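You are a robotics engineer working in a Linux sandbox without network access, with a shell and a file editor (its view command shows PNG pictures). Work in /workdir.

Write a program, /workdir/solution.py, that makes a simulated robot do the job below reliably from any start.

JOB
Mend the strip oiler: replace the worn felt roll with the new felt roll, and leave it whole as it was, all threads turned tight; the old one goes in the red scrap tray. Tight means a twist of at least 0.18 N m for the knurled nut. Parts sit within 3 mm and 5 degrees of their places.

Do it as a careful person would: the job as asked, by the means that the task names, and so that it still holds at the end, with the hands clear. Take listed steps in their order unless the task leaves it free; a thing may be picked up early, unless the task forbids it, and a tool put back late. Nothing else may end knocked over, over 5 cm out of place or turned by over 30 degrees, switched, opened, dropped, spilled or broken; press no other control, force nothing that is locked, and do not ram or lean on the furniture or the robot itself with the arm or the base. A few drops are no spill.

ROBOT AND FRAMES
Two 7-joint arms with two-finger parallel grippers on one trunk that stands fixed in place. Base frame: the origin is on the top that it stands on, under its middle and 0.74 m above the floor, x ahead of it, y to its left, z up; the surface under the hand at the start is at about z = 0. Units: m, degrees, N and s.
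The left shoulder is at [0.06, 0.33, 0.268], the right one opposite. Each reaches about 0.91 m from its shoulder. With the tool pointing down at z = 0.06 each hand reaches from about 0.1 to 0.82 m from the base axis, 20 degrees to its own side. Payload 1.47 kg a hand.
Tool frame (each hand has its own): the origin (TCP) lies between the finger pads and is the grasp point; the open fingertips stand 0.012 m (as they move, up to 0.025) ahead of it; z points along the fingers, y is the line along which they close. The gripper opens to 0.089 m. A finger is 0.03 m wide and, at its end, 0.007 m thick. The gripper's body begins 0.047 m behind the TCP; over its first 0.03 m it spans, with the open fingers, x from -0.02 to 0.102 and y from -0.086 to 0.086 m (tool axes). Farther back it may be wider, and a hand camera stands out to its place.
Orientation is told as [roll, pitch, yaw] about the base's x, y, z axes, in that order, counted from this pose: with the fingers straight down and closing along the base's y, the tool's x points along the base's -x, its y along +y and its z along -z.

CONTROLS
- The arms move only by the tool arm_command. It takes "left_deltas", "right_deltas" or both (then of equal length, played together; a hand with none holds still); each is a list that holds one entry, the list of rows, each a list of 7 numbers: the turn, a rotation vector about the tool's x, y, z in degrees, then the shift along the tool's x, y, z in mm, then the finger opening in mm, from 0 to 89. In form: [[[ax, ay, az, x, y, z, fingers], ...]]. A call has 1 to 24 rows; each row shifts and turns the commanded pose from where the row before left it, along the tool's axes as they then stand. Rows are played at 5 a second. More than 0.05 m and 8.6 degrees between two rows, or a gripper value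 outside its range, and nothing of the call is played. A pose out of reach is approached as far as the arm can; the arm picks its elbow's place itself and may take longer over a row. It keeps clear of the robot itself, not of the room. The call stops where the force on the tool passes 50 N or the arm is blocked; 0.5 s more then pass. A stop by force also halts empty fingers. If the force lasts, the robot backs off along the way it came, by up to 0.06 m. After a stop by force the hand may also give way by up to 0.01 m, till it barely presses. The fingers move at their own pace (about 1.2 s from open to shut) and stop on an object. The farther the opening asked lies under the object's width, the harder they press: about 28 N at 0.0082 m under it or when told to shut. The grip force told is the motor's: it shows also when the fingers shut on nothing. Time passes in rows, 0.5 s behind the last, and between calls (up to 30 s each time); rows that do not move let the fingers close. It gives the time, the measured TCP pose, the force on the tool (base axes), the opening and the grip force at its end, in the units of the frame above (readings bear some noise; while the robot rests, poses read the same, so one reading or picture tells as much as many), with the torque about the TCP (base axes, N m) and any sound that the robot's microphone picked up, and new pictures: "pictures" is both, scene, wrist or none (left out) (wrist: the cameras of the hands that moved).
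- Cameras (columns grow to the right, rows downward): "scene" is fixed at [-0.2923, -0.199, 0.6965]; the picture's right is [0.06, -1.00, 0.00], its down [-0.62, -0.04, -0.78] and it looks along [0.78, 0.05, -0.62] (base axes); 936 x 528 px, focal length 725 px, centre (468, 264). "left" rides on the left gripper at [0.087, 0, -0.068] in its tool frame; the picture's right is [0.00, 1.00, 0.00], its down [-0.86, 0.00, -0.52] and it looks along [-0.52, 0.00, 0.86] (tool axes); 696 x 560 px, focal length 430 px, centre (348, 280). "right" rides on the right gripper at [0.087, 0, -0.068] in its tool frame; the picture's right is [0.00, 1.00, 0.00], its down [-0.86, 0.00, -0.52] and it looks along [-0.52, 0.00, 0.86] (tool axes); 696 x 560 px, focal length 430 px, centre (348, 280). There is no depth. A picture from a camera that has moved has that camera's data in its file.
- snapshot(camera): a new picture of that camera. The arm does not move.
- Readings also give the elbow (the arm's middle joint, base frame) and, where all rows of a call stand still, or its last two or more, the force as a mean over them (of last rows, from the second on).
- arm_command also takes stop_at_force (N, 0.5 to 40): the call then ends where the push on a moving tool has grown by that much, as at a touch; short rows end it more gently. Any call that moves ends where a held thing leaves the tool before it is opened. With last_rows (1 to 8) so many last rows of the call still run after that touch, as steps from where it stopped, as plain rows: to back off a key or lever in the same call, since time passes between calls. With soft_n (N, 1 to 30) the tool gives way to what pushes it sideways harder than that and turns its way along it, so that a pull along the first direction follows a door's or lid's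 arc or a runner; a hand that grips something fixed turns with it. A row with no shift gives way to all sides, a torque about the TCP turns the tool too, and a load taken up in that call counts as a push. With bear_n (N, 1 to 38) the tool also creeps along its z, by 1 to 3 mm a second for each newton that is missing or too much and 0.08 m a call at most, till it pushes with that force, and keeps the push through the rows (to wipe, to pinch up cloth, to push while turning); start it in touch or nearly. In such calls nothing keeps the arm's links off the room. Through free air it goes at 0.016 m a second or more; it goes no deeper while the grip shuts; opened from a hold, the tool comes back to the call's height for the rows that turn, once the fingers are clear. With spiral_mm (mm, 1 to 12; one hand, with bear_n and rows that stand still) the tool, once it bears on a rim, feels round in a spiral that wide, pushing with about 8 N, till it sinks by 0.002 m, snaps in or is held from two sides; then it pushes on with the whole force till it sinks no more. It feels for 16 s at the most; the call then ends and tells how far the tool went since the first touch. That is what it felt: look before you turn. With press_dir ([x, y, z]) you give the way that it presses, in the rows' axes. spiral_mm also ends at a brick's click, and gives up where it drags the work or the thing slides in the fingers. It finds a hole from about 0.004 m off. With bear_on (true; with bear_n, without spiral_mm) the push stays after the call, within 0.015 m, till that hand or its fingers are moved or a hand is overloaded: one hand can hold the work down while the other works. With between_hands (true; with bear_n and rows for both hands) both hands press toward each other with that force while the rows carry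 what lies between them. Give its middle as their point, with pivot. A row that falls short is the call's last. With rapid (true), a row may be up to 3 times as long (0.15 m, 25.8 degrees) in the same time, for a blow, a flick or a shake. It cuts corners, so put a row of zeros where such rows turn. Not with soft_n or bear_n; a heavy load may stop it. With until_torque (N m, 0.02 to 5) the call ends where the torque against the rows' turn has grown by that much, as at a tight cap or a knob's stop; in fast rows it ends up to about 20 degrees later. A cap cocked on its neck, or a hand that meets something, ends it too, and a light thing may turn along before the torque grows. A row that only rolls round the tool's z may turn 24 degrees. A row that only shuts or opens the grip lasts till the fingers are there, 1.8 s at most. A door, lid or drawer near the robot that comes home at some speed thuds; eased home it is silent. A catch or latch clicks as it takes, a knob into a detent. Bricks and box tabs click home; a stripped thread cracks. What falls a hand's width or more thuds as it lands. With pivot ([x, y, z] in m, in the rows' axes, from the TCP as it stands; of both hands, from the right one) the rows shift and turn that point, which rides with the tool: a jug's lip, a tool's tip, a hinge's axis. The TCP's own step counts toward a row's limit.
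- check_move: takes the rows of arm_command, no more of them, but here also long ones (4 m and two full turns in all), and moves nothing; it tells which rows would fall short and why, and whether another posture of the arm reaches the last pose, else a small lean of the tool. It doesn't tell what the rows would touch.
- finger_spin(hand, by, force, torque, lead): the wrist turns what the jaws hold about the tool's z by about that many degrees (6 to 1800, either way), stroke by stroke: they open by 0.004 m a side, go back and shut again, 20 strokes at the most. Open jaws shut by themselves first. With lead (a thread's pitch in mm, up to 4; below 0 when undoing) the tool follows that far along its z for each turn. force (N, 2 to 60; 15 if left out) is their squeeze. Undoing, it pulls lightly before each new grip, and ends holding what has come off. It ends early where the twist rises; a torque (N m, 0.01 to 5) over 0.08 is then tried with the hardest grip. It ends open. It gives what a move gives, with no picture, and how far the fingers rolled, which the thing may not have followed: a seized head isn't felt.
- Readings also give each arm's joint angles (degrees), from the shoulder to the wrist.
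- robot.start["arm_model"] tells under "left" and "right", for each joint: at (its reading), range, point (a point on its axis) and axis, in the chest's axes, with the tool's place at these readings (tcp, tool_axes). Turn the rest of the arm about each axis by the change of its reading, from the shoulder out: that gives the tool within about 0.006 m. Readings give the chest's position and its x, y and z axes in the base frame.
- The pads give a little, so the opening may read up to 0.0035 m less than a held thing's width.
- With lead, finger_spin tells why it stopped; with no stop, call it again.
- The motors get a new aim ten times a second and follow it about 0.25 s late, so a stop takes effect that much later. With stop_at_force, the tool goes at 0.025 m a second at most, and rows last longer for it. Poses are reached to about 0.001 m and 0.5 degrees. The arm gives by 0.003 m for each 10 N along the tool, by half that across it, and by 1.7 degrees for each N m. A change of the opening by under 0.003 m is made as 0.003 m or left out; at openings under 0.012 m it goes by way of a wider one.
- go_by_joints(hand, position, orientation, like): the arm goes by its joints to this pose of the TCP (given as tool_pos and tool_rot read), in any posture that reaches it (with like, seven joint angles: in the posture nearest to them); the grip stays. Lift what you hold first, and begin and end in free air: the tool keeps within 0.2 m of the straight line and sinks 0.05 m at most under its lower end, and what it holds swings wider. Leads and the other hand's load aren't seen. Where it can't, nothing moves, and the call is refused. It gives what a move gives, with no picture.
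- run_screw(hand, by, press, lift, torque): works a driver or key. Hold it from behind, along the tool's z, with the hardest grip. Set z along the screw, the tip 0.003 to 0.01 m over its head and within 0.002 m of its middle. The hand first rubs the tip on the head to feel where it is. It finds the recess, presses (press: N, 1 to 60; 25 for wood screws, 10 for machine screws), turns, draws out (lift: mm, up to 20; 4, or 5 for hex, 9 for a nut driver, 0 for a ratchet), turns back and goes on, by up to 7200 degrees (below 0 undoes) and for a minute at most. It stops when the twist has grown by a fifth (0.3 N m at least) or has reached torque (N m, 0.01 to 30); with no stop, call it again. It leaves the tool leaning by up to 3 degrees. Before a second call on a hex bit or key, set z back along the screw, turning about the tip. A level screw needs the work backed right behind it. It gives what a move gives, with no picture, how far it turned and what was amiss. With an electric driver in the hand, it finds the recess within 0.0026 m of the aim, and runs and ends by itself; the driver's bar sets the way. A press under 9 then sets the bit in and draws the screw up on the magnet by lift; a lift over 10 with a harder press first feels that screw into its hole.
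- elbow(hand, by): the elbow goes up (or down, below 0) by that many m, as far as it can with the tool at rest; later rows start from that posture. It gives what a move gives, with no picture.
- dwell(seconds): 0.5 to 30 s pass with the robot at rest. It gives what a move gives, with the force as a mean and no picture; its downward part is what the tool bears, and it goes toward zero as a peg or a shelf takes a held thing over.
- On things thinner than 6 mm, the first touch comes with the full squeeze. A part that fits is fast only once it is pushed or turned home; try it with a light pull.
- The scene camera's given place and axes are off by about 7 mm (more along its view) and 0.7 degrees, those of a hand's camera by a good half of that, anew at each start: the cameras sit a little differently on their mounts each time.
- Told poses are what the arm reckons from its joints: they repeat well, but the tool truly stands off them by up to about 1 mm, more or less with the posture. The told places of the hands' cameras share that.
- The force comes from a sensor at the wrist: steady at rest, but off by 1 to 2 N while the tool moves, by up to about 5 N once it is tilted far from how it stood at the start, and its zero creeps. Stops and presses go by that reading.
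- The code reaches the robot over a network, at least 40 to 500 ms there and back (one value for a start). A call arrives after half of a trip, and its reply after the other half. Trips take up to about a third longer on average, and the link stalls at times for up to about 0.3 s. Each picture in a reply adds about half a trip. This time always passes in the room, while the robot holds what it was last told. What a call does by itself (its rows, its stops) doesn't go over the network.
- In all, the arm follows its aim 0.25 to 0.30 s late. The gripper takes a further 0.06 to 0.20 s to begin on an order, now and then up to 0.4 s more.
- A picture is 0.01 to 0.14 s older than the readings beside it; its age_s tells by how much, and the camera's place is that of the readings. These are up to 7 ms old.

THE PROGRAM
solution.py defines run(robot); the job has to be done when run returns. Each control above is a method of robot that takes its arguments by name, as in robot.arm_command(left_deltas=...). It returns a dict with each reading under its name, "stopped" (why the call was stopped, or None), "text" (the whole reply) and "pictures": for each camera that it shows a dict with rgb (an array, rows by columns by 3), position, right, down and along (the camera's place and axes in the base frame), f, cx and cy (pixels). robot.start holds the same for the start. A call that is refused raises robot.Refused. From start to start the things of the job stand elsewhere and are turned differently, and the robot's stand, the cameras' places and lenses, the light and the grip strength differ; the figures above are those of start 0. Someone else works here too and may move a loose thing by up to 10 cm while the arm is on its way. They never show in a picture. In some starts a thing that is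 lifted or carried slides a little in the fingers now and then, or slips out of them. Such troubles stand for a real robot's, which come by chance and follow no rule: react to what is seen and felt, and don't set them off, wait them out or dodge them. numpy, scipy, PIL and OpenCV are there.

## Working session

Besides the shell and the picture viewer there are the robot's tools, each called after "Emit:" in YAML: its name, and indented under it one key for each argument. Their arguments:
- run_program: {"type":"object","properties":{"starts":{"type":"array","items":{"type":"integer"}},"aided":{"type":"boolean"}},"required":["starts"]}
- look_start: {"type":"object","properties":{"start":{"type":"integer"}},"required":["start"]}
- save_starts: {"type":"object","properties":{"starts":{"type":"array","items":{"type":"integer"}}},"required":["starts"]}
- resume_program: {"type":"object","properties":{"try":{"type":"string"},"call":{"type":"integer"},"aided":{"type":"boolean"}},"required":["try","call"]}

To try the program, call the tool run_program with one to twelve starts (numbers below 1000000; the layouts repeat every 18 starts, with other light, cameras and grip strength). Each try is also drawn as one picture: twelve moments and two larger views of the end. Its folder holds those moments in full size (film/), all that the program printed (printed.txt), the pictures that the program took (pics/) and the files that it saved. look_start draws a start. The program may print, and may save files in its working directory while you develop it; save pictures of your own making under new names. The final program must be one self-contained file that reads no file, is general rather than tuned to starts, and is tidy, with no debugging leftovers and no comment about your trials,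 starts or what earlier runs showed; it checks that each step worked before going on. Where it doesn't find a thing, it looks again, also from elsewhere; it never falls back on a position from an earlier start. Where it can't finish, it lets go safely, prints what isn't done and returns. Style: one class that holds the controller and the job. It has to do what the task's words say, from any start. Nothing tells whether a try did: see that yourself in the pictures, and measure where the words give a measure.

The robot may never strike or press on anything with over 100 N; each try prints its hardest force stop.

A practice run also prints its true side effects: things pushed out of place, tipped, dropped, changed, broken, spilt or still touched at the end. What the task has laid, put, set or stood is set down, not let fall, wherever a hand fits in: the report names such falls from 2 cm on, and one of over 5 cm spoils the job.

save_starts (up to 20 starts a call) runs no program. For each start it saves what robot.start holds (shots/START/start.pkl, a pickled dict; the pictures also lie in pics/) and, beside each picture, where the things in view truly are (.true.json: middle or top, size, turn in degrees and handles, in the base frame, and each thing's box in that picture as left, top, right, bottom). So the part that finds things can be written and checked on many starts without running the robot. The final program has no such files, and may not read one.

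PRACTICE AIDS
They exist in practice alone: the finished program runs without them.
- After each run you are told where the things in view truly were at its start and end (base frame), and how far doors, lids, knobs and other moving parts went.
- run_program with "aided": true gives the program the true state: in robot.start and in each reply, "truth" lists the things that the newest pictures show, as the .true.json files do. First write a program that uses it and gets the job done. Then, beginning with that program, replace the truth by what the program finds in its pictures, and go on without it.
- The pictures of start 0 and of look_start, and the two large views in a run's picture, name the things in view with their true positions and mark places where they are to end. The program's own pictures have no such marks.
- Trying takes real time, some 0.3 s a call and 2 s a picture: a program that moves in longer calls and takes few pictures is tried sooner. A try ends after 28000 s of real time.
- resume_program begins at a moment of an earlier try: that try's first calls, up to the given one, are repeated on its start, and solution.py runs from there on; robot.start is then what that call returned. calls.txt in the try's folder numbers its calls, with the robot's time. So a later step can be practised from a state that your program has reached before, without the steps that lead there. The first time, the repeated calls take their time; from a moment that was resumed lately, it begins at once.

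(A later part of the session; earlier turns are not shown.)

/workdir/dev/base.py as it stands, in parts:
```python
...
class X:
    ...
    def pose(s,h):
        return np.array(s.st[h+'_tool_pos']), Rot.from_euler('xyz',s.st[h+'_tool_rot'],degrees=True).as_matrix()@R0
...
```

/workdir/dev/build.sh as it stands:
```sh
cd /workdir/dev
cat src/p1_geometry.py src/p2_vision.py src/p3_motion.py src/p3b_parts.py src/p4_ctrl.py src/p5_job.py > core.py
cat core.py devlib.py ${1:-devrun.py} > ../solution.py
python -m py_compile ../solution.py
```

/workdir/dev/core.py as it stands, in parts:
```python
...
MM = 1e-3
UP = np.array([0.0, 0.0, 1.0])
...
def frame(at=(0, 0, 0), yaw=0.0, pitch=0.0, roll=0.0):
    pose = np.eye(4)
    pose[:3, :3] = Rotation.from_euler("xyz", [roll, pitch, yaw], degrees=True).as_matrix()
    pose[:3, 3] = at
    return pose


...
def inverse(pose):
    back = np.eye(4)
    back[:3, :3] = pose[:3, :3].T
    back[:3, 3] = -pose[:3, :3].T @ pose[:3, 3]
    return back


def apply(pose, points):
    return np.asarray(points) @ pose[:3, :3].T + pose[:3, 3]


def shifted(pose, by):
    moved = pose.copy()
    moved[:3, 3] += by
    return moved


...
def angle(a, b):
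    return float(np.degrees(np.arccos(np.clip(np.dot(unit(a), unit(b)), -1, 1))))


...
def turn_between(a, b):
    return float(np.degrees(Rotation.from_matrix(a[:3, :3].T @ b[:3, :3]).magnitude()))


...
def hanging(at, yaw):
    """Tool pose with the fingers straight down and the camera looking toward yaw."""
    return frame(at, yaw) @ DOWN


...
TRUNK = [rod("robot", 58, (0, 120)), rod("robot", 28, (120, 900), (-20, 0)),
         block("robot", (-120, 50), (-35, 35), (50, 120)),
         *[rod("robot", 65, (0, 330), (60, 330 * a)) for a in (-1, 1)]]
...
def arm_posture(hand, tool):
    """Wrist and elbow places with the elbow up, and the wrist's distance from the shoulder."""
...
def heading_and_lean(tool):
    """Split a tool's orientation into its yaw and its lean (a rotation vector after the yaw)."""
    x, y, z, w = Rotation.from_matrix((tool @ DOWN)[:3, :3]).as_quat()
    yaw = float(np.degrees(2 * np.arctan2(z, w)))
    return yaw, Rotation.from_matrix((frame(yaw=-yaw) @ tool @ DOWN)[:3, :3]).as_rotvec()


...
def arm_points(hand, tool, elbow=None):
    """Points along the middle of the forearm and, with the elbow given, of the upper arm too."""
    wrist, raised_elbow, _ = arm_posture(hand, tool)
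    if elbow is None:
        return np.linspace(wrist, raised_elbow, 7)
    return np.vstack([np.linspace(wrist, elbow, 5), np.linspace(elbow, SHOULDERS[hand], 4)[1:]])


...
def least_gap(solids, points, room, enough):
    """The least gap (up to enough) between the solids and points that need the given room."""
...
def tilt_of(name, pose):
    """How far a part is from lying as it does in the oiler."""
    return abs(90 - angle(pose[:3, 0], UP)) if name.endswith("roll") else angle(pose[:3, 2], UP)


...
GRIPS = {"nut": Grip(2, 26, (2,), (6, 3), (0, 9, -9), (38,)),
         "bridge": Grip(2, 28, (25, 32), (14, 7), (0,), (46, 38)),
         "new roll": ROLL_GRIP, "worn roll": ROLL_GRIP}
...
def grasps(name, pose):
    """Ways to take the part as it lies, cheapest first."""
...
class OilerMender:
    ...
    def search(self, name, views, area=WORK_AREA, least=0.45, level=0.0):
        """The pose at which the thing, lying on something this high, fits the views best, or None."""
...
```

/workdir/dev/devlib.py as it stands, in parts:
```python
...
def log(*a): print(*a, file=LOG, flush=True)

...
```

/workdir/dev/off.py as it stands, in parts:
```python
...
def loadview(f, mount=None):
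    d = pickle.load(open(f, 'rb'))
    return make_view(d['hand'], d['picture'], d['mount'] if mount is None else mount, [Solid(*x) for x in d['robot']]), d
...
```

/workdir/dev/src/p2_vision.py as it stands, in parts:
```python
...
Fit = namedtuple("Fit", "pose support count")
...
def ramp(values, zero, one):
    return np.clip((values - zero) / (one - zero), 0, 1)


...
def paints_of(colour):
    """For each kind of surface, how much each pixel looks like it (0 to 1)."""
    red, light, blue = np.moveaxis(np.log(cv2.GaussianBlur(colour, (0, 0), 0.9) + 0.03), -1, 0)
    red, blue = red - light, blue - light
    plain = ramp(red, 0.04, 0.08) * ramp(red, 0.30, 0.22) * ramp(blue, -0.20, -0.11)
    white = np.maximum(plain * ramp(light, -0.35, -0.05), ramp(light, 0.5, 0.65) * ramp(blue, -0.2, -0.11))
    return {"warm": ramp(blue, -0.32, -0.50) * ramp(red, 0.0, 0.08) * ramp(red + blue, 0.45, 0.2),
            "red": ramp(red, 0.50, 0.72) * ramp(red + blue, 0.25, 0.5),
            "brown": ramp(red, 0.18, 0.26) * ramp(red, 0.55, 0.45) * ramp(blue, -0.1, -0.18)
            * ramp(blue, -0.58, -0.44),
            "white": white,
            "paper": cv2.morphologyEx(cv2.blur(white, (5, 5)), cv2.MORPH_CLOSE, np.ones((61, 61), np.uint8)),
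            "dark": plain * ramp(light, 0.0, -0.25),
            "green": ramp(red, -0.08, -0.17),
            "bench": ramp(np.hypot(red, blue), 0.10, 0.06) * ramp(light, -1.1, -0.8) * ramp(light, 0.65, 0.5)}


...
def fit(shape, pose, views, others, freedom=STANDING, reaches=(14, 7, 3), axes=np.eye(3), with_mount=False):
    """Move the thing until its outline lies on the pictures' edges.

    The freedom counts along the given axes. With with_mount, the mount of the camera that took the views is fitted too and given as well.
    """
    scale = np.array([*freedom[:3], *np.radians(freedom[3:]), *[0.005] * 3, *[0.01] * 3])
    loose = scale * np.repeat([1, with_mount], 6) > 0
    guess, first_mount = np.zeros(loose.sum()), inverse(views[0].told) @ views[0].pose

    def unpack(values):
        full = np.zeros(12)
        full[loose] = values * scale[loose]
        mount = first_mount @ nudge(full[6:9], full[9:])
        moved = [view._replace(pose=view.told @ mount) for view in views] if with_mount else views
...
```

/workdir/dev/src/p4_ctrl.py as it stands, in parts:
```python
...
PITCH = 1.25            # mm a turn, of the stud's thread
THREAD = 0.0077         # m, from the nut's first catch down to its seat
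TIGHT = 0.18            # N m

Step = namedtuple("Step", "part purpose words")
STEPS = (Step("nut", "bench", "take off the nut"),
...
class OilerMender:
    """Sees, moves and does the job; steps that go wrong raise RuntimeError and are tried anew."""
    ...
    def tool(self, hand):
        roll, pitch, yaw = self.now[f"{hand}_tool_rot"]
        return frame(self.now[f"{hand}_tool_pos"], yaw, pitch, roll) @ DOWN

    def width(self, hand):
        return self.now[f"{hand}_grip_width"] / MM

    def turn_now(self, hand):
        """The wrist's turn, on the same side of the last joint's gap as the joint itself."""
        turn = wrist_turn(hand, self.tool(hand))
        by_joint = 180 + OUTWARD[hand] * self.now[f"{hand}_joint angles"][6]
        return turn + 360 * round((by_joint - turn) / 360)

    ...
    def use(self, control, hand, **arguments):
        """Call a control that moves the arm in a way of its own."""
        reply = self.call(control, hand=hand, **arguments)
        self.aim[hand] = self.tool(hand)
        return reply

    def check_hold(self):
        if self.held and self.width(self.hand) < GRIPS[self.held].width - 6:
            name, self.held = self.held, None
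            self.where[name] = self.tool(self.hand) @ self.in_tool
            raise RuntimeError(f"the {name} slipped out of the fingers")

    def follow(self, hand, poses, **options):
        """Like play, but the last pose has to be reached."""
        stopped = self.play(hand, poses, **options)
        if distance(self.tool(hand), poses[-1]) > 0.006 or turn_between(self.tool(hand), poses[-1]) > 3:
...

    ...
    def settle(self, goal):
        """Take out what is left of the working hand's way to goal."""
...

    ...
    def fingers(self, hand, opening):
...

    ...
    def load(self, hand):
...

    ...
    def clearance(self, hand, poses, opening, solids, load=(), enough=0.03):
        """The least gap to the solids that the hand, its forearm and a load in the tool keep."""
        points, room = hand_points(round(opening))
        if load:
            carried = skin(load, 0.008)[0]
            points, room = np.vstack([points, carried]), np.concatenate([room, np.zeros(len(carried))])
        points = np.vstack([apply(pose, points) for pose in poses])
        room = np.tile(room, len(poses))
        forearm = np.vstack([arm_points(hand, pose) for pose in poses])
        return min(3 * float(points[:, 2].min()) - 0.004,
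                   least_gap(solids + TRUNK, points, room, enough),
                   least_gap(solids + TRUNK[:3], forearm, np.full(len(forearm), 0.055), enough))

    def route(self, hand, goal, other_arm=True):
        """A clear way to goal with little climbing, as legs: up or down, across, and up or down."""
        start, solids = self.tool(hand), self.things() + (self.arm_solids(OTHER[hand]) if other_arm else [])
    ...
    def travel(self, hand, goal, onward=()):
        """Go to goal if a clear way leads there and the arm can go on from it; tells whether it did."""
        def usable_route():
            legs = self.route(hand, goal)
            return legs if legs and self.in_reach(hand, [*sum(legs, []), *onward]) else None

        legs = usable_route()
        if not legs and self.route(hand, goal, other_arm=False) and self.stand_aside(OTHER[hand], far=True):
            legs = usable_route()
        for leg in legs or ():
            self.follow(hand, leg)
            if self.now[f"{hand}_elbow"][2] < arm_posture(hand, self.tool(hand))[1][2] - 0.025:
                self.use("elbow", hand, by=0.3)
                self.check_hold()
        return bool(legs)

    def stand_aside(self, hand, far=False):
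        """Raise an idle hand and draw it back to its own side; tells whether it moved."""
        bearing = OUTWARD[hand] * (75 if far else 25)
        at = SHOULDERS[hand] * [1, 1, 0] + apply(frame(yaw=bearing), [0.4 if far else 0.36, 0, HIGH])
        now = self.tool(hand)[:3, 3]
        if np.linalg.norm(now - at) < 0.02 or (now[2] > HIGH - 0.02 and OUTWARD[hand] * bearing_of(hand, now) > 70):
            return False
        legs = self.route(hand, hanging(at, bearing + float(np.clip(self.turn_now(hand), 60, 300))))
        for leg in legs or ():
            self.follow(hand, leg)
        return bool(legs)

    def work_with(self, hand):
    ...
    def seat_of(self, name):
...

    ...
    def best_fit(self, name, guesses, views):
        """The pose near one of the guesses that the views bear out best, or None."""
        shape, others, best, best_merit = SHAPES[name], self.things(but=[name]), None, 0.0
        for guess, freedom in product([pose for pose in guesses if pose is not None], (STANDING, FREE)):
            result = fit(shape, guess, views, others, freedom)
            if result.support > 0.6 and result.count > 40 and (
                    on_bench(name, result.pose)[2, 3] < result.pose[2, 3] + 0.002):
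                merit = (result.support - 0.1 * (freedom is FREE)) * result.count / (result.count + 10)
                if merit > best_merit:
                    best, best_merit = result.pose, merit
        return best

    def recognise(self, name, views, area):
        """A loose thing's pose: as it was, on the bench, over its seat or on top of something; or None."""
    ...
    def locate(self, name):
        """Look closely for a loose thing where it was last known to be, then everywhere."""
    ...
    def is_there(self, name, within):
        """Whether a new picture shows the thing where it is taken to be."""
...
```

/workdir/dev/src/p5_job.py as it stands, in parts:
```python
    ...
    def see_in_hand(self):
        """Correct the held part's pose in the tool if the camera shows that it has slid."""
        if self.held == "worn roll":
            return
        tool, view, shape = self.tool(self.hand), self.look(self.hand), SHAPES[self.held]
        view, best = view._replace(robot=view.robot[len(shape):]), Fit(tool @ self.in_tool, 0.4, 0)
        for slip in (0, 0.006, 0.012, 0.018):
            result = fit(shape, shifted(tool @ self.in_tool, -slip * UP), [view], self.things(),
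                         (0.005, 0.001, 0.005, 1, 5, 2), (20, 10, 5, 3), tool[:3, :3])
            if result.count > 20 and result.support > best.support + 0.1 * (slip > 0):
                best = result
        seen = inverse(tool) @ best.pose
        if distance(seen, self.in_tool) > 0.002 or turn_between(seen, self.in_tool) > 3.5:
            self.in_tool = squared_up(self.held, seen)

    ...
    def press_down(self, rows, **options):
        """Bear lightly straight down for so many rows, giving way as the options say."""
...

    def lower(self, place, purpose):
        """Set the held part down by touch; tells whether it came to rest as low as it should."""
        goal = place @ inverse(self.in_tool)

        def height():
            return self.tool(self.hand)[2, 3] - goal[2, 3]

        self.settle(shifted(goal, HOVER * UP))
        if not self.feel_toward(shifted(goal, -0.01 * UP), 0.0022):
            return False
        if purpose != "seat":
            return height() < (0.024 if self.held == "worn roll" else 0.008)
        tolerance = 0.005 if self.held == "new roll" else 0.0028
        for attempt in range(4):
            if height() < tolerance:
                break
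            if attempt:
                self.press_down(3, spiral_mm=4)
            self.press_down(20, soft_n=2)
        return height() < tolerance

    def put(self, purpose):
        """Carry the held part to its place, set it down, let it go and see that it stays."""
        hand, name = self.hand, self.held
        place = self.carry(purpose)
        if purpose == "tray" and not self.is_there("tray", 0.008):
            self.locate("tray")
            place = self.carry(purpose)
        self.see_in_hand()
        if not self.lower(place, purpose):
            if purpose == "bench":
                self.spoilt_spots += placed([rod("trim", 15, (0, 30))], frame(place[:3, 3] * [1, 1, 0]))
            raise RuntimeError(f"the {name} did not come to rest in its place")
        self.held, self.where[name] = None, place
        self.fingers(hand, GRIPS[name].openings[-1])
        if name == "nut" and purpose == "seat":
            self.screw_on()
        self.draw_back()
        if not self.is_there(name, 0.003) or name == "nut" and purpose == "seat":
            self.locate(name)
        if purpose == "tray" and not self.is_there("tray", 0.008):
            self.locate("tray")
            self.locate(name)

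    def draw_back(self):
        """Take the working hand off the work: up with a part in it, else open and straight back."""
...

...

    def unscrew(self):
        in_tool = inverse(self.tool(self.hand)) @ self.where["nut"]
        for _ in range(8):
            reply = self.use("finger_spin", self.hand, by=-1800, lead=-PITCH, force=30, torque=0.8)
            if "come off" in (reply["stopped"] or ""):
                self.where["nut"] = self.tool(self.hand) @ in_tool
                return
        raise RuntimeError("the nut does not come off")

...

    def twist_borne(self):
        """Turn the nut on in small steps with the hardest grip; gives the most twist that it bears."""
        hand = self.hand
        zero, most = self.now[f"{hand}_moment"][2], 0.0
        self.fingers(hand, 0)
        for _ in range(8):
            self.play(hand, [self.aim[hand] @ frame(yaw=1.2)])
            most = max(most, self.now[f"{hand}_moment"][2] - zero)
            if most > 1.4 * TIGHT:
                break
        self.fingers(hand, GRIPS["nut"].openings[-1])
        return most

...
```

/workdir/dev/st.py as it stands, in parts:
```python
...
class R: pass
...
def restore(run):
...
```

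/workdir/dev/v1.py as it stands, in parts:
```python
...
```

View /workdir/runs/023_start21/film.png

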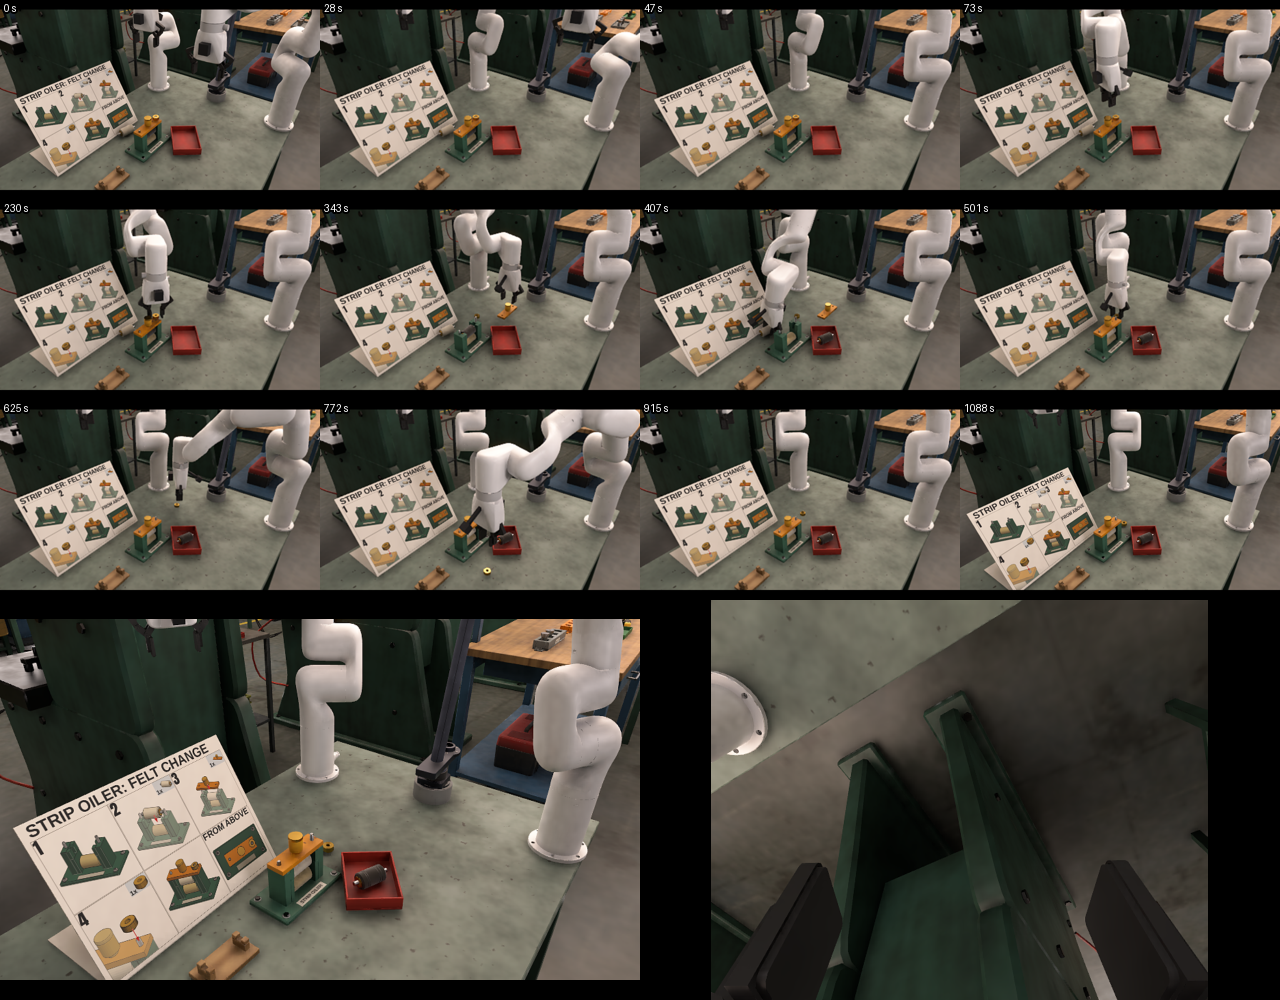

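```bash
cd /workdir/dev; cp -r src src_023; python - <<'E'
import re
def sub(f, a, b):
    s=open(f).read(); assert s.count(a)==1,(f,a,s.count(a)); open(f,'w').write(s.replace(a,b))
f='src/p2_vision.py'
sub(f,'''    return {"warm": ramp(blue, -0.32, -0.50) * ramp(red, 0.0, 0.08) * ramp(red + blue, 0.45, 0.2),
''','''    warm = ramp(blue, -0.32, -0.50) * ramp(red, 0.0, 0.08) * ramp(red + blue, 0.45, 0.2)
    glaring_brass = ramp(light, 0.45, 0.6) * ramp(blue, -0.08, -0.16)
    return {"warm": np.maximum(warm, glaring_brass),
''')
sub(f,'''    The freedom counts along the given axes. With with_mount, the mount of the camera that took the views is fitted too and given as well.
''','''    The freedom counts along the given axes. With with_mount, the mount of the camera that took
    the views is fitted too and given as well.
''')
f='src/p4_ctrl.py'
sub(f,'result.support > 0.6 and result.count > 40 and (','result.support > 0.6 and result.count > 15 and (')
sub(f,'''        forearm = np.vstack([arm_points(hand, pose) for pose in poses])
        return min(3 * float(points[:, 2].min()) - 0.004,
                   least_gap(solids + TRUNK, points, room, enough),
                   least_gap(solids + TRUNK[:3], forearm, np.full(len(forearm), 0.055), enough))
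''','''        forearm = np.vstack([arm_points(hand, pose) for pose in poses])
        # With the tool far from upright, the forearm's place is less sure.
        girth = [0.055 if angle(pose[:3, 2], -UP) < 40 else 0.1 for pose in poses]
        return min(3 * float(points[:, 2].min()) - 0.004,
                   least_gap(solids + TRUNK, points, room, enough),
                   least_gap(solids + TRUNK[:3], forearm, np.repeat(girth, len(forearm) // len(poses)), enough))
''')
sub(f,'''        for leg in legs or ():
            self.follow(hand, leg)
            if self.now[f"{hand}_elbow"][2] < arm_posture(hand, self.tool(hand))[1][2] - 0.025:
                self.use("elbow", hand, by=0.3)
                self.check_hold()
        return bool(legs)

    def stand_aside''','''        return self.go_along(hand, legs)

    def go_along(self, hand, legs):
        """Follow a route, if there is one, and keep the elbow up on the way; tells whether there was."""
        for leg in legs or ():
            stretch = 12 if all(angle(pose[:3, 2], -UP) < 12 for pose in leg) else 5
            for first in range(0, len(leg), stretch):
                self.follow(hand, leg[first:first + stretch])
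                if self.now[f"{hand}_elbow"][2] < arm_posture(hand, self.tool(hand))[1][2] - 0.025:
                    self.use("elbow", hand, by=0.3)
                    self.check_hold()
        return bool(legs)

    def stand_aside''')
sub(f,'''        legs = self.route(hand, hanging(at, bearing + float(np.clip(self.turn_now(hand), 60, 300))))
        for leg in legs or ():
            self.follow(hand, leg)
        return bool(legs)
''','''        turn = float(np.clip(self.turn_now(hand), 60, 300))
        return self.go_along(hand, self.route(hand, hanging(at, bearing + turn)))
''')
sub(f,'''TIGHT = 0.18            # N m
''','''TIGHT = 0.18            # N m
ROUND_NUT = grasps("nut", frame())[0].tool      # the tool's pose for turning the nut, in the nut's axes
''')
f='src/p5_job.py'
sub(f,'''        view, best = view._replace(robot=view.robot[len(shape):]), Fit(tool @ self.in_tool, 0.4, 0)
''','''        view = view._replace(robot=view.robot[len(shape):])
        best = Fit(tool @ self.in_tool, 0.45 if self.held == "new roll" else 0.66, 0)
''')
sub(f,'''result.support > best.support + 0.1 * (slip > 0):''','''result.support > best.support + 0.1 * (best.count > 0):''')
sub(f,'''        tolerance = 0.005 if self.held == "new roll" else 0.0028
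''','''        tolerance = {"new roll": 0.005, "bridge": 0.0028, "nut": 0.004}[self.held]
''')
sub(f,'''            self.press_down(20, soft_n=2)
        return height() < tolerance
''','''            self.press_down(20, soft_n=2)
        return -0.003 < height() < tolerance
''')
sub(f,'''        self.held, self.where[name] = None, place
        self.fingers(hand, GRIPS[name].openings[-1])
        if name == "nut" and purpose == "seat":
            self.screw_on()
        self.draw_back()
        if not self.is_there(name, 0.003) or name == "nut" and purpose == "seat":
            self.locate(name)
''','''        self.held, self.where[name] = None, place
        self.fingers(hand, GRIPS[name].openings[-1])
        on_stud = name == "nut" and purpose == "seat"
        if on_stud:
            self.screw_on()
        self.draw_back()
        if on_stud or not self.is_there(name, 0.003):
            self.locate(name)
''')
s=open(f).read()
a=s.index('    def unscrew(self):'); b=s.index('    def twist_borne(self):')
s=s[:a]+'''    def spin_nut(self, way, torque):
        """Set the open fingers square round the nut and turn it on (1) or off (-1); gives why that stopped."""
        hand, seat = self.hand, self.seat_of("nut")
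        rise = self.where["nut"][2, 3] - seat[2, 3]
        self.settle(hanging(apply(seat, ROUND_NUT[:3, 3] + rise * UP), heading_and_lean(self.tool(hand))[0]))
        reply = self.use("finger_spin", hand, by=way * 1800, lead=way * PITCH, force=30, torque=torque)
        rise -= reply.get("fingers rolled", 0) / 360 * PITCH * MM
        self.where["nut"] = shifted(seat, np.clip(rise, 0, THREAD) * UP)
        if self.width(hand) < GRIPS["nut"].width - 6:
            self.fingers(hand, self.opening[hand])
            raise RuntimeError("the fingers lost the nut")
        return reply["stopped"] or ""

    def unscrew(self):
        self.nut_tight = False
        for _ in range(8):
            if "come off" in self.spin_nut(-1, torque=0.8):
                self.where["nut"] = self.tool(self.hand) @ inverse(ROUND_NUT)
                return
        raise RuntimeError("the nut does not come off")

    def screw_on(self):
        for _ in range(8):
            if self.spin_nut(1, torque=1.6 * TIGHT) and self.twist_borne() > 1.15 * TIGHT:
                self.nut_tight = True
                return
        raise RuntimeError("the nut does not get tight")

'''+s[b:]
open(f,'w').write(s)
E
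sh build.sh; python v1.py 023_start21 37 38 80 81; cat > t21.py <<'E'
exec(open('st.py').read())
# replay the final look at the seated nut, and the in-hand looks
for run in sorted(glob.glob('/workdir/runs/023_start*')):
    L=open(run+'/log.txt').read().split('\n')
    i=next(i for i,l in enumerate(L) if 'TWIST' in l)
    ks=[int(l.split()[-1]) for l in L[i:] if ' view ' in l][1:4]
    m,f=restore(run.split('/')[-1]) if 0 else (None,None)
    r=R(); r.start=pickle.load(open('/workdir/shots/0/start.pkl','rb')); m=OilerMender(r)
    V=[loadview(f'{run}/view{k:03d}.pkl') for k in ks]; m.where=dict(V[0][1]['where']); m.where['nut']=m.seat_of('nut')
    at=m.where['nut'][:3,3]; t0=time.time()
    p=m.recognise('nut',[v for v,d in V],[(x-.18,x+.18) for x in at[:2]])
    print(run[14:], None if p is None else ((p[:3,3]-at)*1e3).round(1), None if p is None else round(tilt_of('nut',p),1), round(time.time()-t0,1), end=' | ')
    for k in range(1,ks[0]):
        v,d=loadview(f'{run}/view{k:03d}.pkl') if pickle.load(open(f'{run}/view{k:03d}.pkl','rb'))['held'] not in (None,'worn roll') else (None,None)
        if v is None: continue
        m.where=dict(d['where']); m.held=d['held']; m.in_tool=d['in_tool']; m.hand=d['hand']; m.tool=lambda h:d['tool']; m.look=lambda h:v
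        m.see_in_hand()
        if m.in_tool is not d['in_tool']: print(k,m.held,((m.in_tool-d['in_tool'])[:3,3]*1e3).round(1),round(turn_between(m.in_tool,d['in_tool']),1),end='; ')
    print()
E
python t21.py
```

```text
023_start10 [-0.2 -0.1  0. ] 0.0 1.0 | 
023_start13 [ 0.4 -0.2  0. ] 0.0 1.5 | 36 bridge [-1.2 -0.4  2.7] 2.7; 
023_start15 [-0.   0.4  0. ] 0.0 1.1 | 
023_start18 [0.1 0.2 0. ] 0.0 1.5 | 14 nut [0.7 0.9 1.9] 1.8; 35 bridge [ 0.3 -0.1  1.6] 4.7; 
023_start19 [ 0.1 -0.1  0. ] 0.0 1.1 | 11 nut [ 2. -0.  0.] 0.7; 
023_start21 [-163.6  -73.5 -100. ] 0.0 1.3 | 15 bridge [-0.  -0.   2.6] 1.3; 32 bridge [0.  0.9 2.6] 4.3; 38 nut [ 1.2  0.8 -1.6] 0.5; 
023_start26 [-0.2  0.1  0. ] 0.0 0.8 | 15 nut [ 1.5 -0.3  3.3] 1.4; 37 new roll [ 0.8 -0.6  0.9] 4.5; 
023_start27 [0.1 0.5 0. ] 0.0 1.5 | 11 nut [ 0.7 -0.4  2.2] 0.1; 
023_start4 [-0.2  0.2  0. ] 0.0 1.2 | 
023_start6 [-0.   0.5  0. ] 0.0 1.4 | 
```

Emit:
run_program:
  starts: [21,26,18,20,22,23,24,25,28,29]
  aided: true

```text
start 21: the program ran to its end; ended at 722 s after 366 calls; force stops 0; side effects: none; picture: runs/024_start21/film.png
truly, at the start (base frame, m): new felt roll middle [0.499, -0.205, 0.018], turned -16.0 degrees; oiler bridge middle [0.508, -0.084, 0.114], turned 176.0 degrees; knurled nut middle [0.458, -0.08, 0.108], turned 176.0 degrees; worn felt roll middle [0.508, -0.084, 0.069], turned 176.0 degrees; scrap top [0.41, 0.032, 0.004], turned -145.0 degrees; red scrap tray middle [0.41, 0.032, 0.015], turned -145.0 degrees; leaflet middle [0.603, -0.333, 0.133], turned 176.0 degrees
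truly, at the end (base frame, m): 
Trouble: the nut slipped out of the fingers.
Trouble: neither hand can get at the nut.
Trouble: neither hand can get at the nut.
Trouble: the fingers met something on their way to the nut.
Trouble: the fingers met something on their way to the nut.
Trouble: the fingers met something on their way to the nut.
Trouble: the fingers met something on their way to the nut.
Trouble: the fingers met something on their way to the nut.
Not done: screw the nut on tight.

start 26: the program ran to its end; ended at 719 s after 258 calls; force stops 0; side effects: none; picture: runs/024_start26/film.png
truly, at the start (base frame, m): new felt roll middle [0.191, -0.038, 0.023], turned 15.0 degrees; oiler bridge middle [0.406, -0.137, 0.114], turned -40.0 degrees; knurled nut middle [0.444, -0.169, 0.108], turned -40.0 degrees; worn felt roll middle [0.406, -0.137, 0.069], turned -40.0 degrees; scrap top [0.496, -0.305, 0.004], turned -57.0 degrees; leaflet middle [0.582, -0.064, 0.133], turned -46.0 degrees; red scrap tray middle [0.496, -0.305, 0.015], turned -57.0 degrees; roll rest middle [0.131, -0.044, 0.017], turned -69.0 degrees
truly, at the end (base frame, m): new felt roll middle [0.405, -0.137, 0.069], turned 140.0 degrees; oiler bridge middle [0.406, -0.137, 0.114], turned -40.0 degrees; knurled nut middle [0.444, -0.169, 0.108], turned 136.0 degrees; worn felt roll middle [0.496, -0.306, 0.022], turned 123.0 degrees; scrap top [0.496, -0.305, 0.004], turned -57.0 degrees
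The oiler is mended.

start 18: the program ran to its end; ended at 1009 s after 518 calls; force stops 0; side effects: none; picture: runs/024_start18/film.png
truly, at the start (base frame, m): new felt roll middle [0.257, 0.056, 0.018], turned -131.0 degrees; oiler bridge middle [0.284, -0.087, 0.114], turned -45.0 degrees; knurled nut middle [0.32, -0.122, 0.108], turned -45.0 degrees; worn felt roll middle [0.284, -0.087, 0.069], turned -45.0 degrees; scrap top [0.513, -0.261, 0.004], turned -50.0 degrees; leaflet middle [0.454, 0.081, 0.133], turned -45.0 degrees; red scrap tray middle [0.513, -0.261, 0.015], turned -50.0 degrees
truly, at the end (base frame, m): new felt roll middle [0.285, -0.088, 0.069], turned -45.0 degrees; oiler bridge middle [0.285, -0.087, 0.114], turned -45.0 degrees; knurled nut middle [0.35, -0.309, 0.013], turned 46.0 degrees; worn felt roll middle [0.514, -0.262, 0.022], turned 130.0 degrees; scrap top [0.513, -0.261, 0.004], turned -50.0 degrees
Trouble: the nut slipped out of the fingers.
Trouble: the nut slipped out of the fingers.
Trouble: the nut slipped out of the fingers.
Trouble: the nut slipped out of the fingers.
Not done: screw the nut on tight.

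start 20: the program ran to its end; ended at 863 s after 253 calls; force stops 0; side effects: none; picture: runs/024_start20/film.png
truly, at the start (base frame, m): new felt roll middle [0.494, 0.131, 0.018], turned -116.0 degrees; oiler bridge middle [0.52, 0.051, 0.114], turned -168.0 degrees; knurled nut middle [0.471, 0.041, 0.108], turned -168.0 degrees; worn felt roll middle [0.52, 0.051, 0.069], turned -168.0 degrees; scrap top [0.297, 0.009, 0.004], turned -173.0 degrees; red scrap tray middle [0.297, 0.009, 0.015], turned -173.0 degrees; leaflet middle [0.621, -0.143, 0.133], turned -168.0 degrees
truly, at the end (base frame, m): new felt roll middle [0.521, 0.051, 0.069], turned -168.0 degrees; oiler bridge middle [0.521, 0.051, 0.114], turned -168.0 degrees; knurled nut middle [0.471, 0.041, 0.108], turned 8.0 degrees; worn felt roll middle [0.297, 0.009, 0.022], turned 7.0 degrees; scrap top [0.297, 0.009, 0.004], turned -173.0 degrees
The oiler is mended.

start 22: the program ran to its end; ended at 755 s after 267 calls; force stops 0; side effects: none; picture: runs/024_start22/film.png
truly, at the start (base frame, m): new felt roll middle [0.27, -0.017, 0.018], turned 102.0 degrees; oiler bridge middle [0.28, -0.171, 0.114], turned -51.0 degrees; knurled nut middle [0.312, -0.21, 0.108], turned -51.0 degrees; worn felt roll middle [0.28, -0.171, 0.069], turned -51.0 degrees; scrap top [0.296, -0.376, 0.004], turned -48.0 degrees; leaflet middle [0.465, -0.021, 0.133], turned -51.0 degrees; red scrap tray middle [0.296, -0.376, 0.015], turned -48.0 degrees; roll rest middle [0.126, -0.013, 0.017], turned -51.0 degrees
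truly, at the end (base frame, m): new felt roll middle [0.28, -0.171, 0.069], turned 129.0 degrees; oiler bridge middle [0.281, -0.171, 0.114], turned -51.0 degrees; knurled nut middle [0.312, -0.21, 0.108], turned -62.0 degrees; worn felt roll middle [0.296, -0.376, 0.022], turned 132.0 degrees; scrap top [0.296, -0.376, 0.004], turned -48.0 degrees; red scrap tray middle [0.296, -0.376, 0.015], turned -48.0 degrees
The oiler is mended.

start 23: the program ran to its end; ended at 748 s after 262 calls; force stops 0; side effects: none; picture: runs/024_start23/film.png
truly, at the start (base frame, m): new felt roll middle [0.235, 0.011, 0.018], turned -98.0 degrees; oiler bridge middle [0.351, -0.175, 0.114], turned -41.0 degrees; knurled nut middle [0.389, -0.207, 0.108], turned -41.0 degrees; worn felt roll middle [0.351, -0.175, 0.069], turned -41.0 degrees; scrap top [0.392, -0.408, 0.004], turned -53.0 degrees; leaflet middle [0.491, 0.011, 0.133], turned -42.0 degrees; red scrap tray middle [0.392, -0.408, 0.015], turned -53.0 degrees
truly, at the end (base frame, m): new felt roll middle [0.35, -0.174, 0.069], turned -41.0 degrees; oiler bridge middle [0.352, -0.175, 0.114], turned -40.0 degrees; knurled nut middle [0.389, -0.207, 0.108], turned -38.0 degrees; worn felt roll middle [0.391, -0.41, 0.022], turned -53.0 degrees; scrap top [0.392, -0.408, 0.004], turned -53.0 degrees; red scrap tray middle [0.392, -0.408, 0.015], turned -53.0 degrees
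The oiler is mended.

start 24: the program ran to its end; ended at 759 s after 285 calls; force stops 0; side effects: none; picture: runs/024_start24/film.png
truly, at the start (base frame, m): new felt roll middle [0.247, -0.269, 0.018], turned -24.0 degrees; oiler bridge middle [0.31, -0.092, 0.114], turned -47.0 degrees; knurled nut middle [0.344, -0.128, 0.108], turned -47.0 degrees; worn felt roll middle [0.31, -0.092, 0.069], turned -47.0 degrees; scrap top [0.413, -0.298, 0.004], turned -73.0 degrees; leaflet middle [0.486, 0.036, 0.133], turned -47.0 degrees; red scrap tray middle [0.413, -0.298, 0.015], turned -73.0 degrees; roll rest middle [0.144, 0.055, 0.017], turned -47.0 degrees
truly, at the end (base frame, m): new felt roll middle [0.309, -0.091, 0.069], turned 133.0 degrees; oiler bridge middle [0.31, -0.092, 0.114], turned -47.0 degrees; knurled nut middle [0.344, -0.128, 0.108], turned -55.0 degrees; worn felt roll middle [0.413, -0.299, 0.022], turned -74.0 degrees; scrap top [0.414, -0.298, 0.004], turned -73.0 degrees; red scrap tray middle [0.414, -0.298, 0.015], turned -73.0 degrees
Trouble: the bridge has moved.
The oiler is mended.

start 25: the program ran to its end; ended at 757 s after 255 calls; force stops 0; side effects: none; picture: runs/024_start25/film.png
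truly, at the start (base frame, m): new felt roll middle [0.338, -0.008, 0.018], turned 23.0 degrees; oiler bridge middle [0.393, -0.134, 0.114], turned -33.0 degrees; knurled nut middle [0.435, -0.161, 0.108], turned -33.0 degrees; worn felt roll middle [0.393, -0.134, 0.069], turned -33.0 degrees; scrap top [0.581, -0.327, 0.004], turned -14.0 degrees; leaflet middle [0.542, 0.061, 0.133], turned -33.0 degrees; red scrap tray middle [0.581, -0.327, 0.015], turned -14.0 degrees; roll rest middle [0.198, -0.032, 0.017], turned -33.0 degrees
truly, at the end (base frame, m): new felt roll middle [0.394, -0.135, 0.069], turned 147.0 degrees; oiler bridge middle [0.394, -0.134, 0.114], turned -33.0 degrees; knurled nut middle [0.435, -0.161, 0.108], turned -41.0 degrees; worn felt roll middle [0.581, -0.328, 0.022], turned -104.0 degrees; scrap top [0.582, -0.327, 0.004], turned -14.0 degrees
The oiler is mended.

start 28: the program ran to its end; ended at 749 s after 248 calls; force stops 0; side effects: none; picture: runs/024_start28/film.png
truly, at the start (base frame, m): new felt roll middle [0.579, 0.092, 0.018], turned -86.0 degrees; oiler bridge middle [0.517, -0.008, 0.114], turned -175.0 degrees; knurled nut middle [0.467, -0.013, 0.108], turned -175.0 degrees; worn felt roll middle [0.517, -0.008, 0.069], turned -175.0 degrees; scrap top [0.234, 0.019, 0.004], turned -176.0 degrees; leaflet middle [0.616, -0.163, 0.133], turned -166.0 degrees; red scrap tray middle [0.234, 0.019, 0.015], turned -176.0 degrees
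truly, at the end (base frame, m): new felt roll middle [0.517, -0.008, 0.069], turned -175.0 degrees; oiler bridge middle [0.517, -0.008, 0.114], turned -175.0 degrees; knurled nut middle [0.467, -0.013, 0.108], turned 9.0 degrees; worn felt roll middle [0.233, 0.019, 0.022], turned -176.0 degrees; scrap top [0.234, 0.019, 0.004], turned -176.0 degrees
The oiler is mended.

start 29: the program ran to its end; ended at 865 s after 271 calls; force stops 0; side effects: none; picture: runs/024_start29/film.png
truly, at the start (base frame, m): new felt roll middle [0.216, -0.109, 0.018], turned 146.0 degrees; oiler bridge middle [0.359, -0.12, 0.114], turned -36.0 degrees; knurled nut middle [0.399, -0.15, 0.108], turned -36.0 degrees; worn felt roll middle [0.359, -0.12, 0.069], turned -36.0 degrees; scrap top [0.597, -0.232, 0.004], turned -20.0 degrees; leaflet middle [0.389, 0.061, 0.133], turned -32.0 degrees; red scrap tray middle [0.597, -0.232, 0.015], turned -20.0 degrees; roll rest middle [0.17, -0.006, 0.017], turned -36.0 degrees
truly, at the end (base frame, m): new felt roll middle [0.36, -0.121, 0.069], turned 143.0 degrees; oiler bridge middle [0.359, -0.12, 0.114], turned -36.0 degrees; knurled nut middle [0.399, -0.15, 0.108], turned -84.0 degrees; worn felt roll middle [0.598, -0.234, 0.022], turned -110.0 degrees; scrap top [0.598, -0.232, 0.004], turned -20.0 degrees
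The oiler is mended.
```

```bash
cd /workdir/runs; c() { sed -E "s/q \[[^]]*\]//; s/\{'by[^}]*\}//; s/'press_dir': \[[^]]*\]//; s/stopped in row//; s/M \[[^]]*\]//; s/np.float64//g" | cut -c1-$1; }; for r in 024_start18 024_start21; do echo == $r; n=$(grep -n ">> move nut seat 0" $r/log.txt | head -1 | cut -d: -f1); tail -n +$n $r/log.txt | grep -E "^>> (move|take|put|survey|calib)|^!!|TRUTH|LOCATED|SLID|HEIGHT|PLAN|left the tool" | c 150; done
```

```text
== 024_start18
>> move nut seat 0
   LOCATED nut err [-0.7  0.3  0. ] tilt 0 0
   PLAN right [((1.3), (0.0)), ((1.3), (0.0))] 0.5 s
>> take nut
>> put seat
   .218 t533.8 arm_co r n4  [0.344, -0.2681, 0.1812] [0.0, -0.4, 88.0] F [0.3, 0.0, -0.2]  w 0.0 20.0   4 (right hand): the held thing left the tool; 
!! the nut slipped out of the fingers
>> move nut seat 1
   LOCATED nut err [-57.4   4.8 -44. ] tilt 180 0
   PLAN right [((0.15), (0.48)), ((0.15), (0.48))] 2.9 s
   PLAN left [((0.15), (0.48)), ((0.15), (0.48))] 3.3 s
>> take nut
      TRUTH knurled nut [0.289, -0.263, 0.008] -138.0 180
   .242 t575.2 arm_co r n8 {'stop_at_force': 15} [0.2964, -0.2649, 0.0596] [-0.4, -0.1, 165.3] F [0.5, -0.2, -0.3]  w 0.0 17.2   6 (right hand): the h
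!! the nut slipped out of the fingers
>> move nut seat 2
   LOCATED nut err [-1.3 -0.6  0. ] tilt 180 180
   PLAN right [((0.15), (0.48)), ((0.08), (0.56))] 2.7 s
   PLAN left [((0.15), (0.48)), ((0.15), (0.48))] 3.3 s
>> take nut
>> put bench
   HEIGHT nut bench True 0.2
      TRUTH knurled nut [0.349, -0.311, 0.013] 45.0 90
   LOCATED nut err [-4.9  3.8 -0.3] tilt 90 90
>> move nut seat 3
   LOCATED nut err [-4.9  3.4 -0.3] tilt 90 90
   PLAN right [(0.61, 0.36), (0.53, 0.6)] 1.8 s
>> take nut
>> put bench
   .321 t698.8 arm_co r n3  [0.3508, -0.3156, 0.1598] [-0.5, 0.4, 134.7] F [0.3, 0.0, -0.4]  w 0.0 10.2   3 (right hand): the held thing left the tool
!! the nut slipped out of the fingers
>> move nut seat 4
   LOCATED nut err [-1.9  0.6  0. ] tilt 180 180
   PLAN right [((0.09), (0.48)), ((0.08), (0.56))] 2.0 s
   PLAN left [((0.15), (0.48)), ((0.08), (0.56))] 2.1 s
>> take nut
   SLID nut [ 1.5  0.5 -1.3] 0.2
>> put bench
   HEIGHT nut bench True 1.7
      TRUTH knurled nut [0.345, -0.274, 0.013] -135.0 90
   LOCATED nut err [-4.7  4.  -0.3] tilt 90 90
>> move nut seat 5
   LOCATED nut err [-4.4  3.8 -0.3] tilt 90 90
   PLAN right [(0.61, 0.36), (0.53, 0.6)] 2.0 s
>> take nut
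   .410 t839.3 arm_co r n8 {'stop_at_force': 15} [0.3487, -0.2777, 0.0567] [0.1, 0.1, 136.1] F [-0.1, 0.3, -0.4]  w 0.0 13.8   5 (right hand): the hel
!! the nut slipped out of the fingers
>> move nut seat 6
   LOCATED nut err [-4.2  2.8 -0.3] tilt 90 90
   PLAN right [(0.61, 0.36), (0.53, 0.6)] 1.8 s
>> take nut
>> put bench
   SLID nut [ 1.2 -0.3 -1.7] 0.4
   HEIGHT nut bench True -0.5
   LOCATED nut err [ 1.3 -2.8 -5. ] tilt 180 151
>> move nut seat 7
   LOCATED nut err [ 1.1 -2.7 -5. ] tilt 180 151
   PLAN right [((0.15), (0.48)), ((0.08), (0.56))] 3.5 s
   PLAN left [((0.15), (0.48)), ((0.15), (0.48))] 3.1 s
>> take nut
      TRUTH knurled nut [0.345, -0.268, 0.008] -6.0 180
>> put bench
   HEIGHT nut bench True 0.0
      TRUTH knurled nut [0.35, -0.309, 0.013] 46.0 90
   LOCATED nut err [-4.   3.9 -0.3] tilt 90 90
== 024_start21
>> move nut seat 0
   LOCATED nut err [ 0.   0.4 -0. ] tilt 0 0
   PLAN right [((1.3), (0.0)), ((1.27), (0.0))] 0.5 s
>> take nut
>> put seat
   .218 t493.2 arm_co r n6  [0.457, -0.0789, 0.1808] [0.2, -0.2, 176.2] F [-0.7, -0.3, 0.2]  w 0.0 17.6   6 (right hand): the held thing left the tool
!! the nut slipped out of the fingers
>> move nut seat 1
   LOCATED nut err [ 104.3   98.  -144.8] tilt 20 0
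   PLAN right [] 2.0 s
   PLAN left [] 2.1 s
   PLAN right [] 2.1 s
   PLAN left [] 2.1 s
!! neither hand can get at the nut
>> move nut seat 2
   LOCATED nut err [ 104.6   98.4 -144.8] tilt 20 0
   PLAN right [] 2.0 s
   PLAN left [] 2.0 s
   PLAN right [] 2.0 s
   PLAN left [] 2.0 s
!! neither hand can get at the nut
>> move nut seat 3
   LOCATED nut err [ 104.9   98.6 -144.8] tilt 20 0
   PLAN right [((-0.88), (0.96)), ((-0.88), (0.96))] 2.1 s
   PLAN left [((-0.88), (0.96))] 2.1 s
>> take nut
!! the fingers met something on their way to the nut
>> move nut seat 4
   LOCATED nut err [ 105.    98.7 -144.8] tilt 20 0
   PLAN right [((-0.88), (0.96))] 2.1 s
   PLAN left [] 2.0 s
>> take nut
!! the fingers met something on their way to the nut
>> move nut seat 5
   LOCATED nut err [ 104.6   99.4 -146.1] tilt 3 0
   PLAN right [((-0.37), (0.45)), ((-0.37), (0.44))] 2.5 s
   PLAN left [((-0.47), (0.45)), ((-0.61), (0.44))] 2.5 s
>> take nut
!! the fingers met something on their way to the nut
>> move nut seat 6
   LOCATED nut err [ 104.4   99.5 -146.1] tilt 3 0
   PLAN right [((-0.37), (0.44)), ((-0.41), (0.53))] 2.3 s
   PLAN left [((-0.61), (0.44)), ((-0.65), (0.53))] 2.3 s
>> take nut
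!! the fingers met something on their way to the nut
>> move nut seat 7
   LOCATED nut err [ 104.7   99.5 -146.1] tilt 3 0
   PLAN right [((-0.41), (0.53)), ((-0.57), (0.53))] 2.2 s
   PLAN left [((-0.49), (0.53)), ((-0.67), (0.53))] 2.3 s
>> take nut
!! the fingers met something on their way to the nut
```

```bash
cd /workdir/runs; cat > ../dev/slips.py <<'E'
import glob,re,sys
for f in sorted(glob.glob('/workdir/runs/0[1-9]*_start*/log.txt'), key=lambda f:(int(f.split('start')[1].split('/')[0]),f)):
    out=[]; t=0; t0=None
    for l in open(f):
        m=re.search(r'^   \.\d+ t([\d.]+)',l)
        if m:
            if "'stop_at_force': 15" in l: t0=t; out.append(name[0].upper() if name!='new roll' else 'R')
            t=float(m.group(1))
        if l.startswith('>> take'): name=l[8:].strip()
        if 'slipped out' in l and l.startswith('!!') and out: out[-1]+=f'(out {t-t0:.0f}s)'
        if 'SLID' in l and out:
            z=float(re.search(r'\[(.*)\]',l).group(1).split()[2])
            if abs(z)>2.4: out[-1]+=f'({z:.0f})'
    if out and (len(sys.argv)<2 or f[14:17]>=sys.argv[1]): print(f[14:-8],' '.join(out))
E
python3 ../dev/slips.py
```

```text
018_start1 N B W N B N
018_start2 N
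021_start2 N B W N B N
018_start3 N B W N B N
021_start4 N(out 8s)
023_start4 N B W R B N N
018_start5 N B W N B N
018_start6 NTraceback (most recent call last):
  File "/workdir/runs/../dev/slips.py", line 12, in <module>
    z=float(re.search(r'\[(.*)\]',l).group(1).split()[2])
            ^^^^^^^^^^^^^^^^^^^^^^^^^^^^^^
AttributeError: 'NoneType' object has no attribute 'group'
```

```bash
cd /workdir/dev; r=024_start21; n=$(grep -n ">> move nut seat 1" ../runs/$r/log.txt | cut -d: -f1); v=$(tail -n +$n ../runs/$r/log.txt | grep " view " | head -3 | awk '{print $3}' | paste -sd' '); n=$(grep -n ">> move nut seat 7" ../runs/$r/log.txt | cut -d: -f1); w=$(tail -n +$n ../runs/$r/log.txt | grep " view " | head -4 | tail -1| awk '{print $3}' | paste -sd' '); python v1.py $r $v $w; python - <<'E'
exec(open('st.py').read())
m,f=restore('024_start21')
print((inverse(m.where['oiler'])@m.where['nut']).round(3))
for b in m.blocked: print((inverse(m.where['oiler'])@b)[:3,1:].T.round(3).tolist())
E
```

```text
[[-0.981 -0.193  0.03   0.077]
 [ 0.192 -0.98  -0.044 -0.014]
 [ 0.038 -0.037  0.999  0.015]
 [ 0.     0.     0.     1.   ]]
[[-0.688, -0.724, -0.056], [-0.089, 0.16, -0.983], [0.085, -0.023, 0.038]]
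[[-0.577, -0.815, -0.056], [-0.11, 0.146, -0.983], [0.087, -0.022, 0.038]]
[[-0.136, -0.99, -0.037], [-0.204, 0.065, -0.977], [0.082, -0.015, 0.038]]
[[-0.387, -0.922, -0.026], [-0.033, 0.042, -0.999], [0.086, -0.018, 0.035]]
[[-0.441, -0.897, -0.026], [-0.186, 0.119, -0.975], [0.081, -0.016, 0.038]]
```

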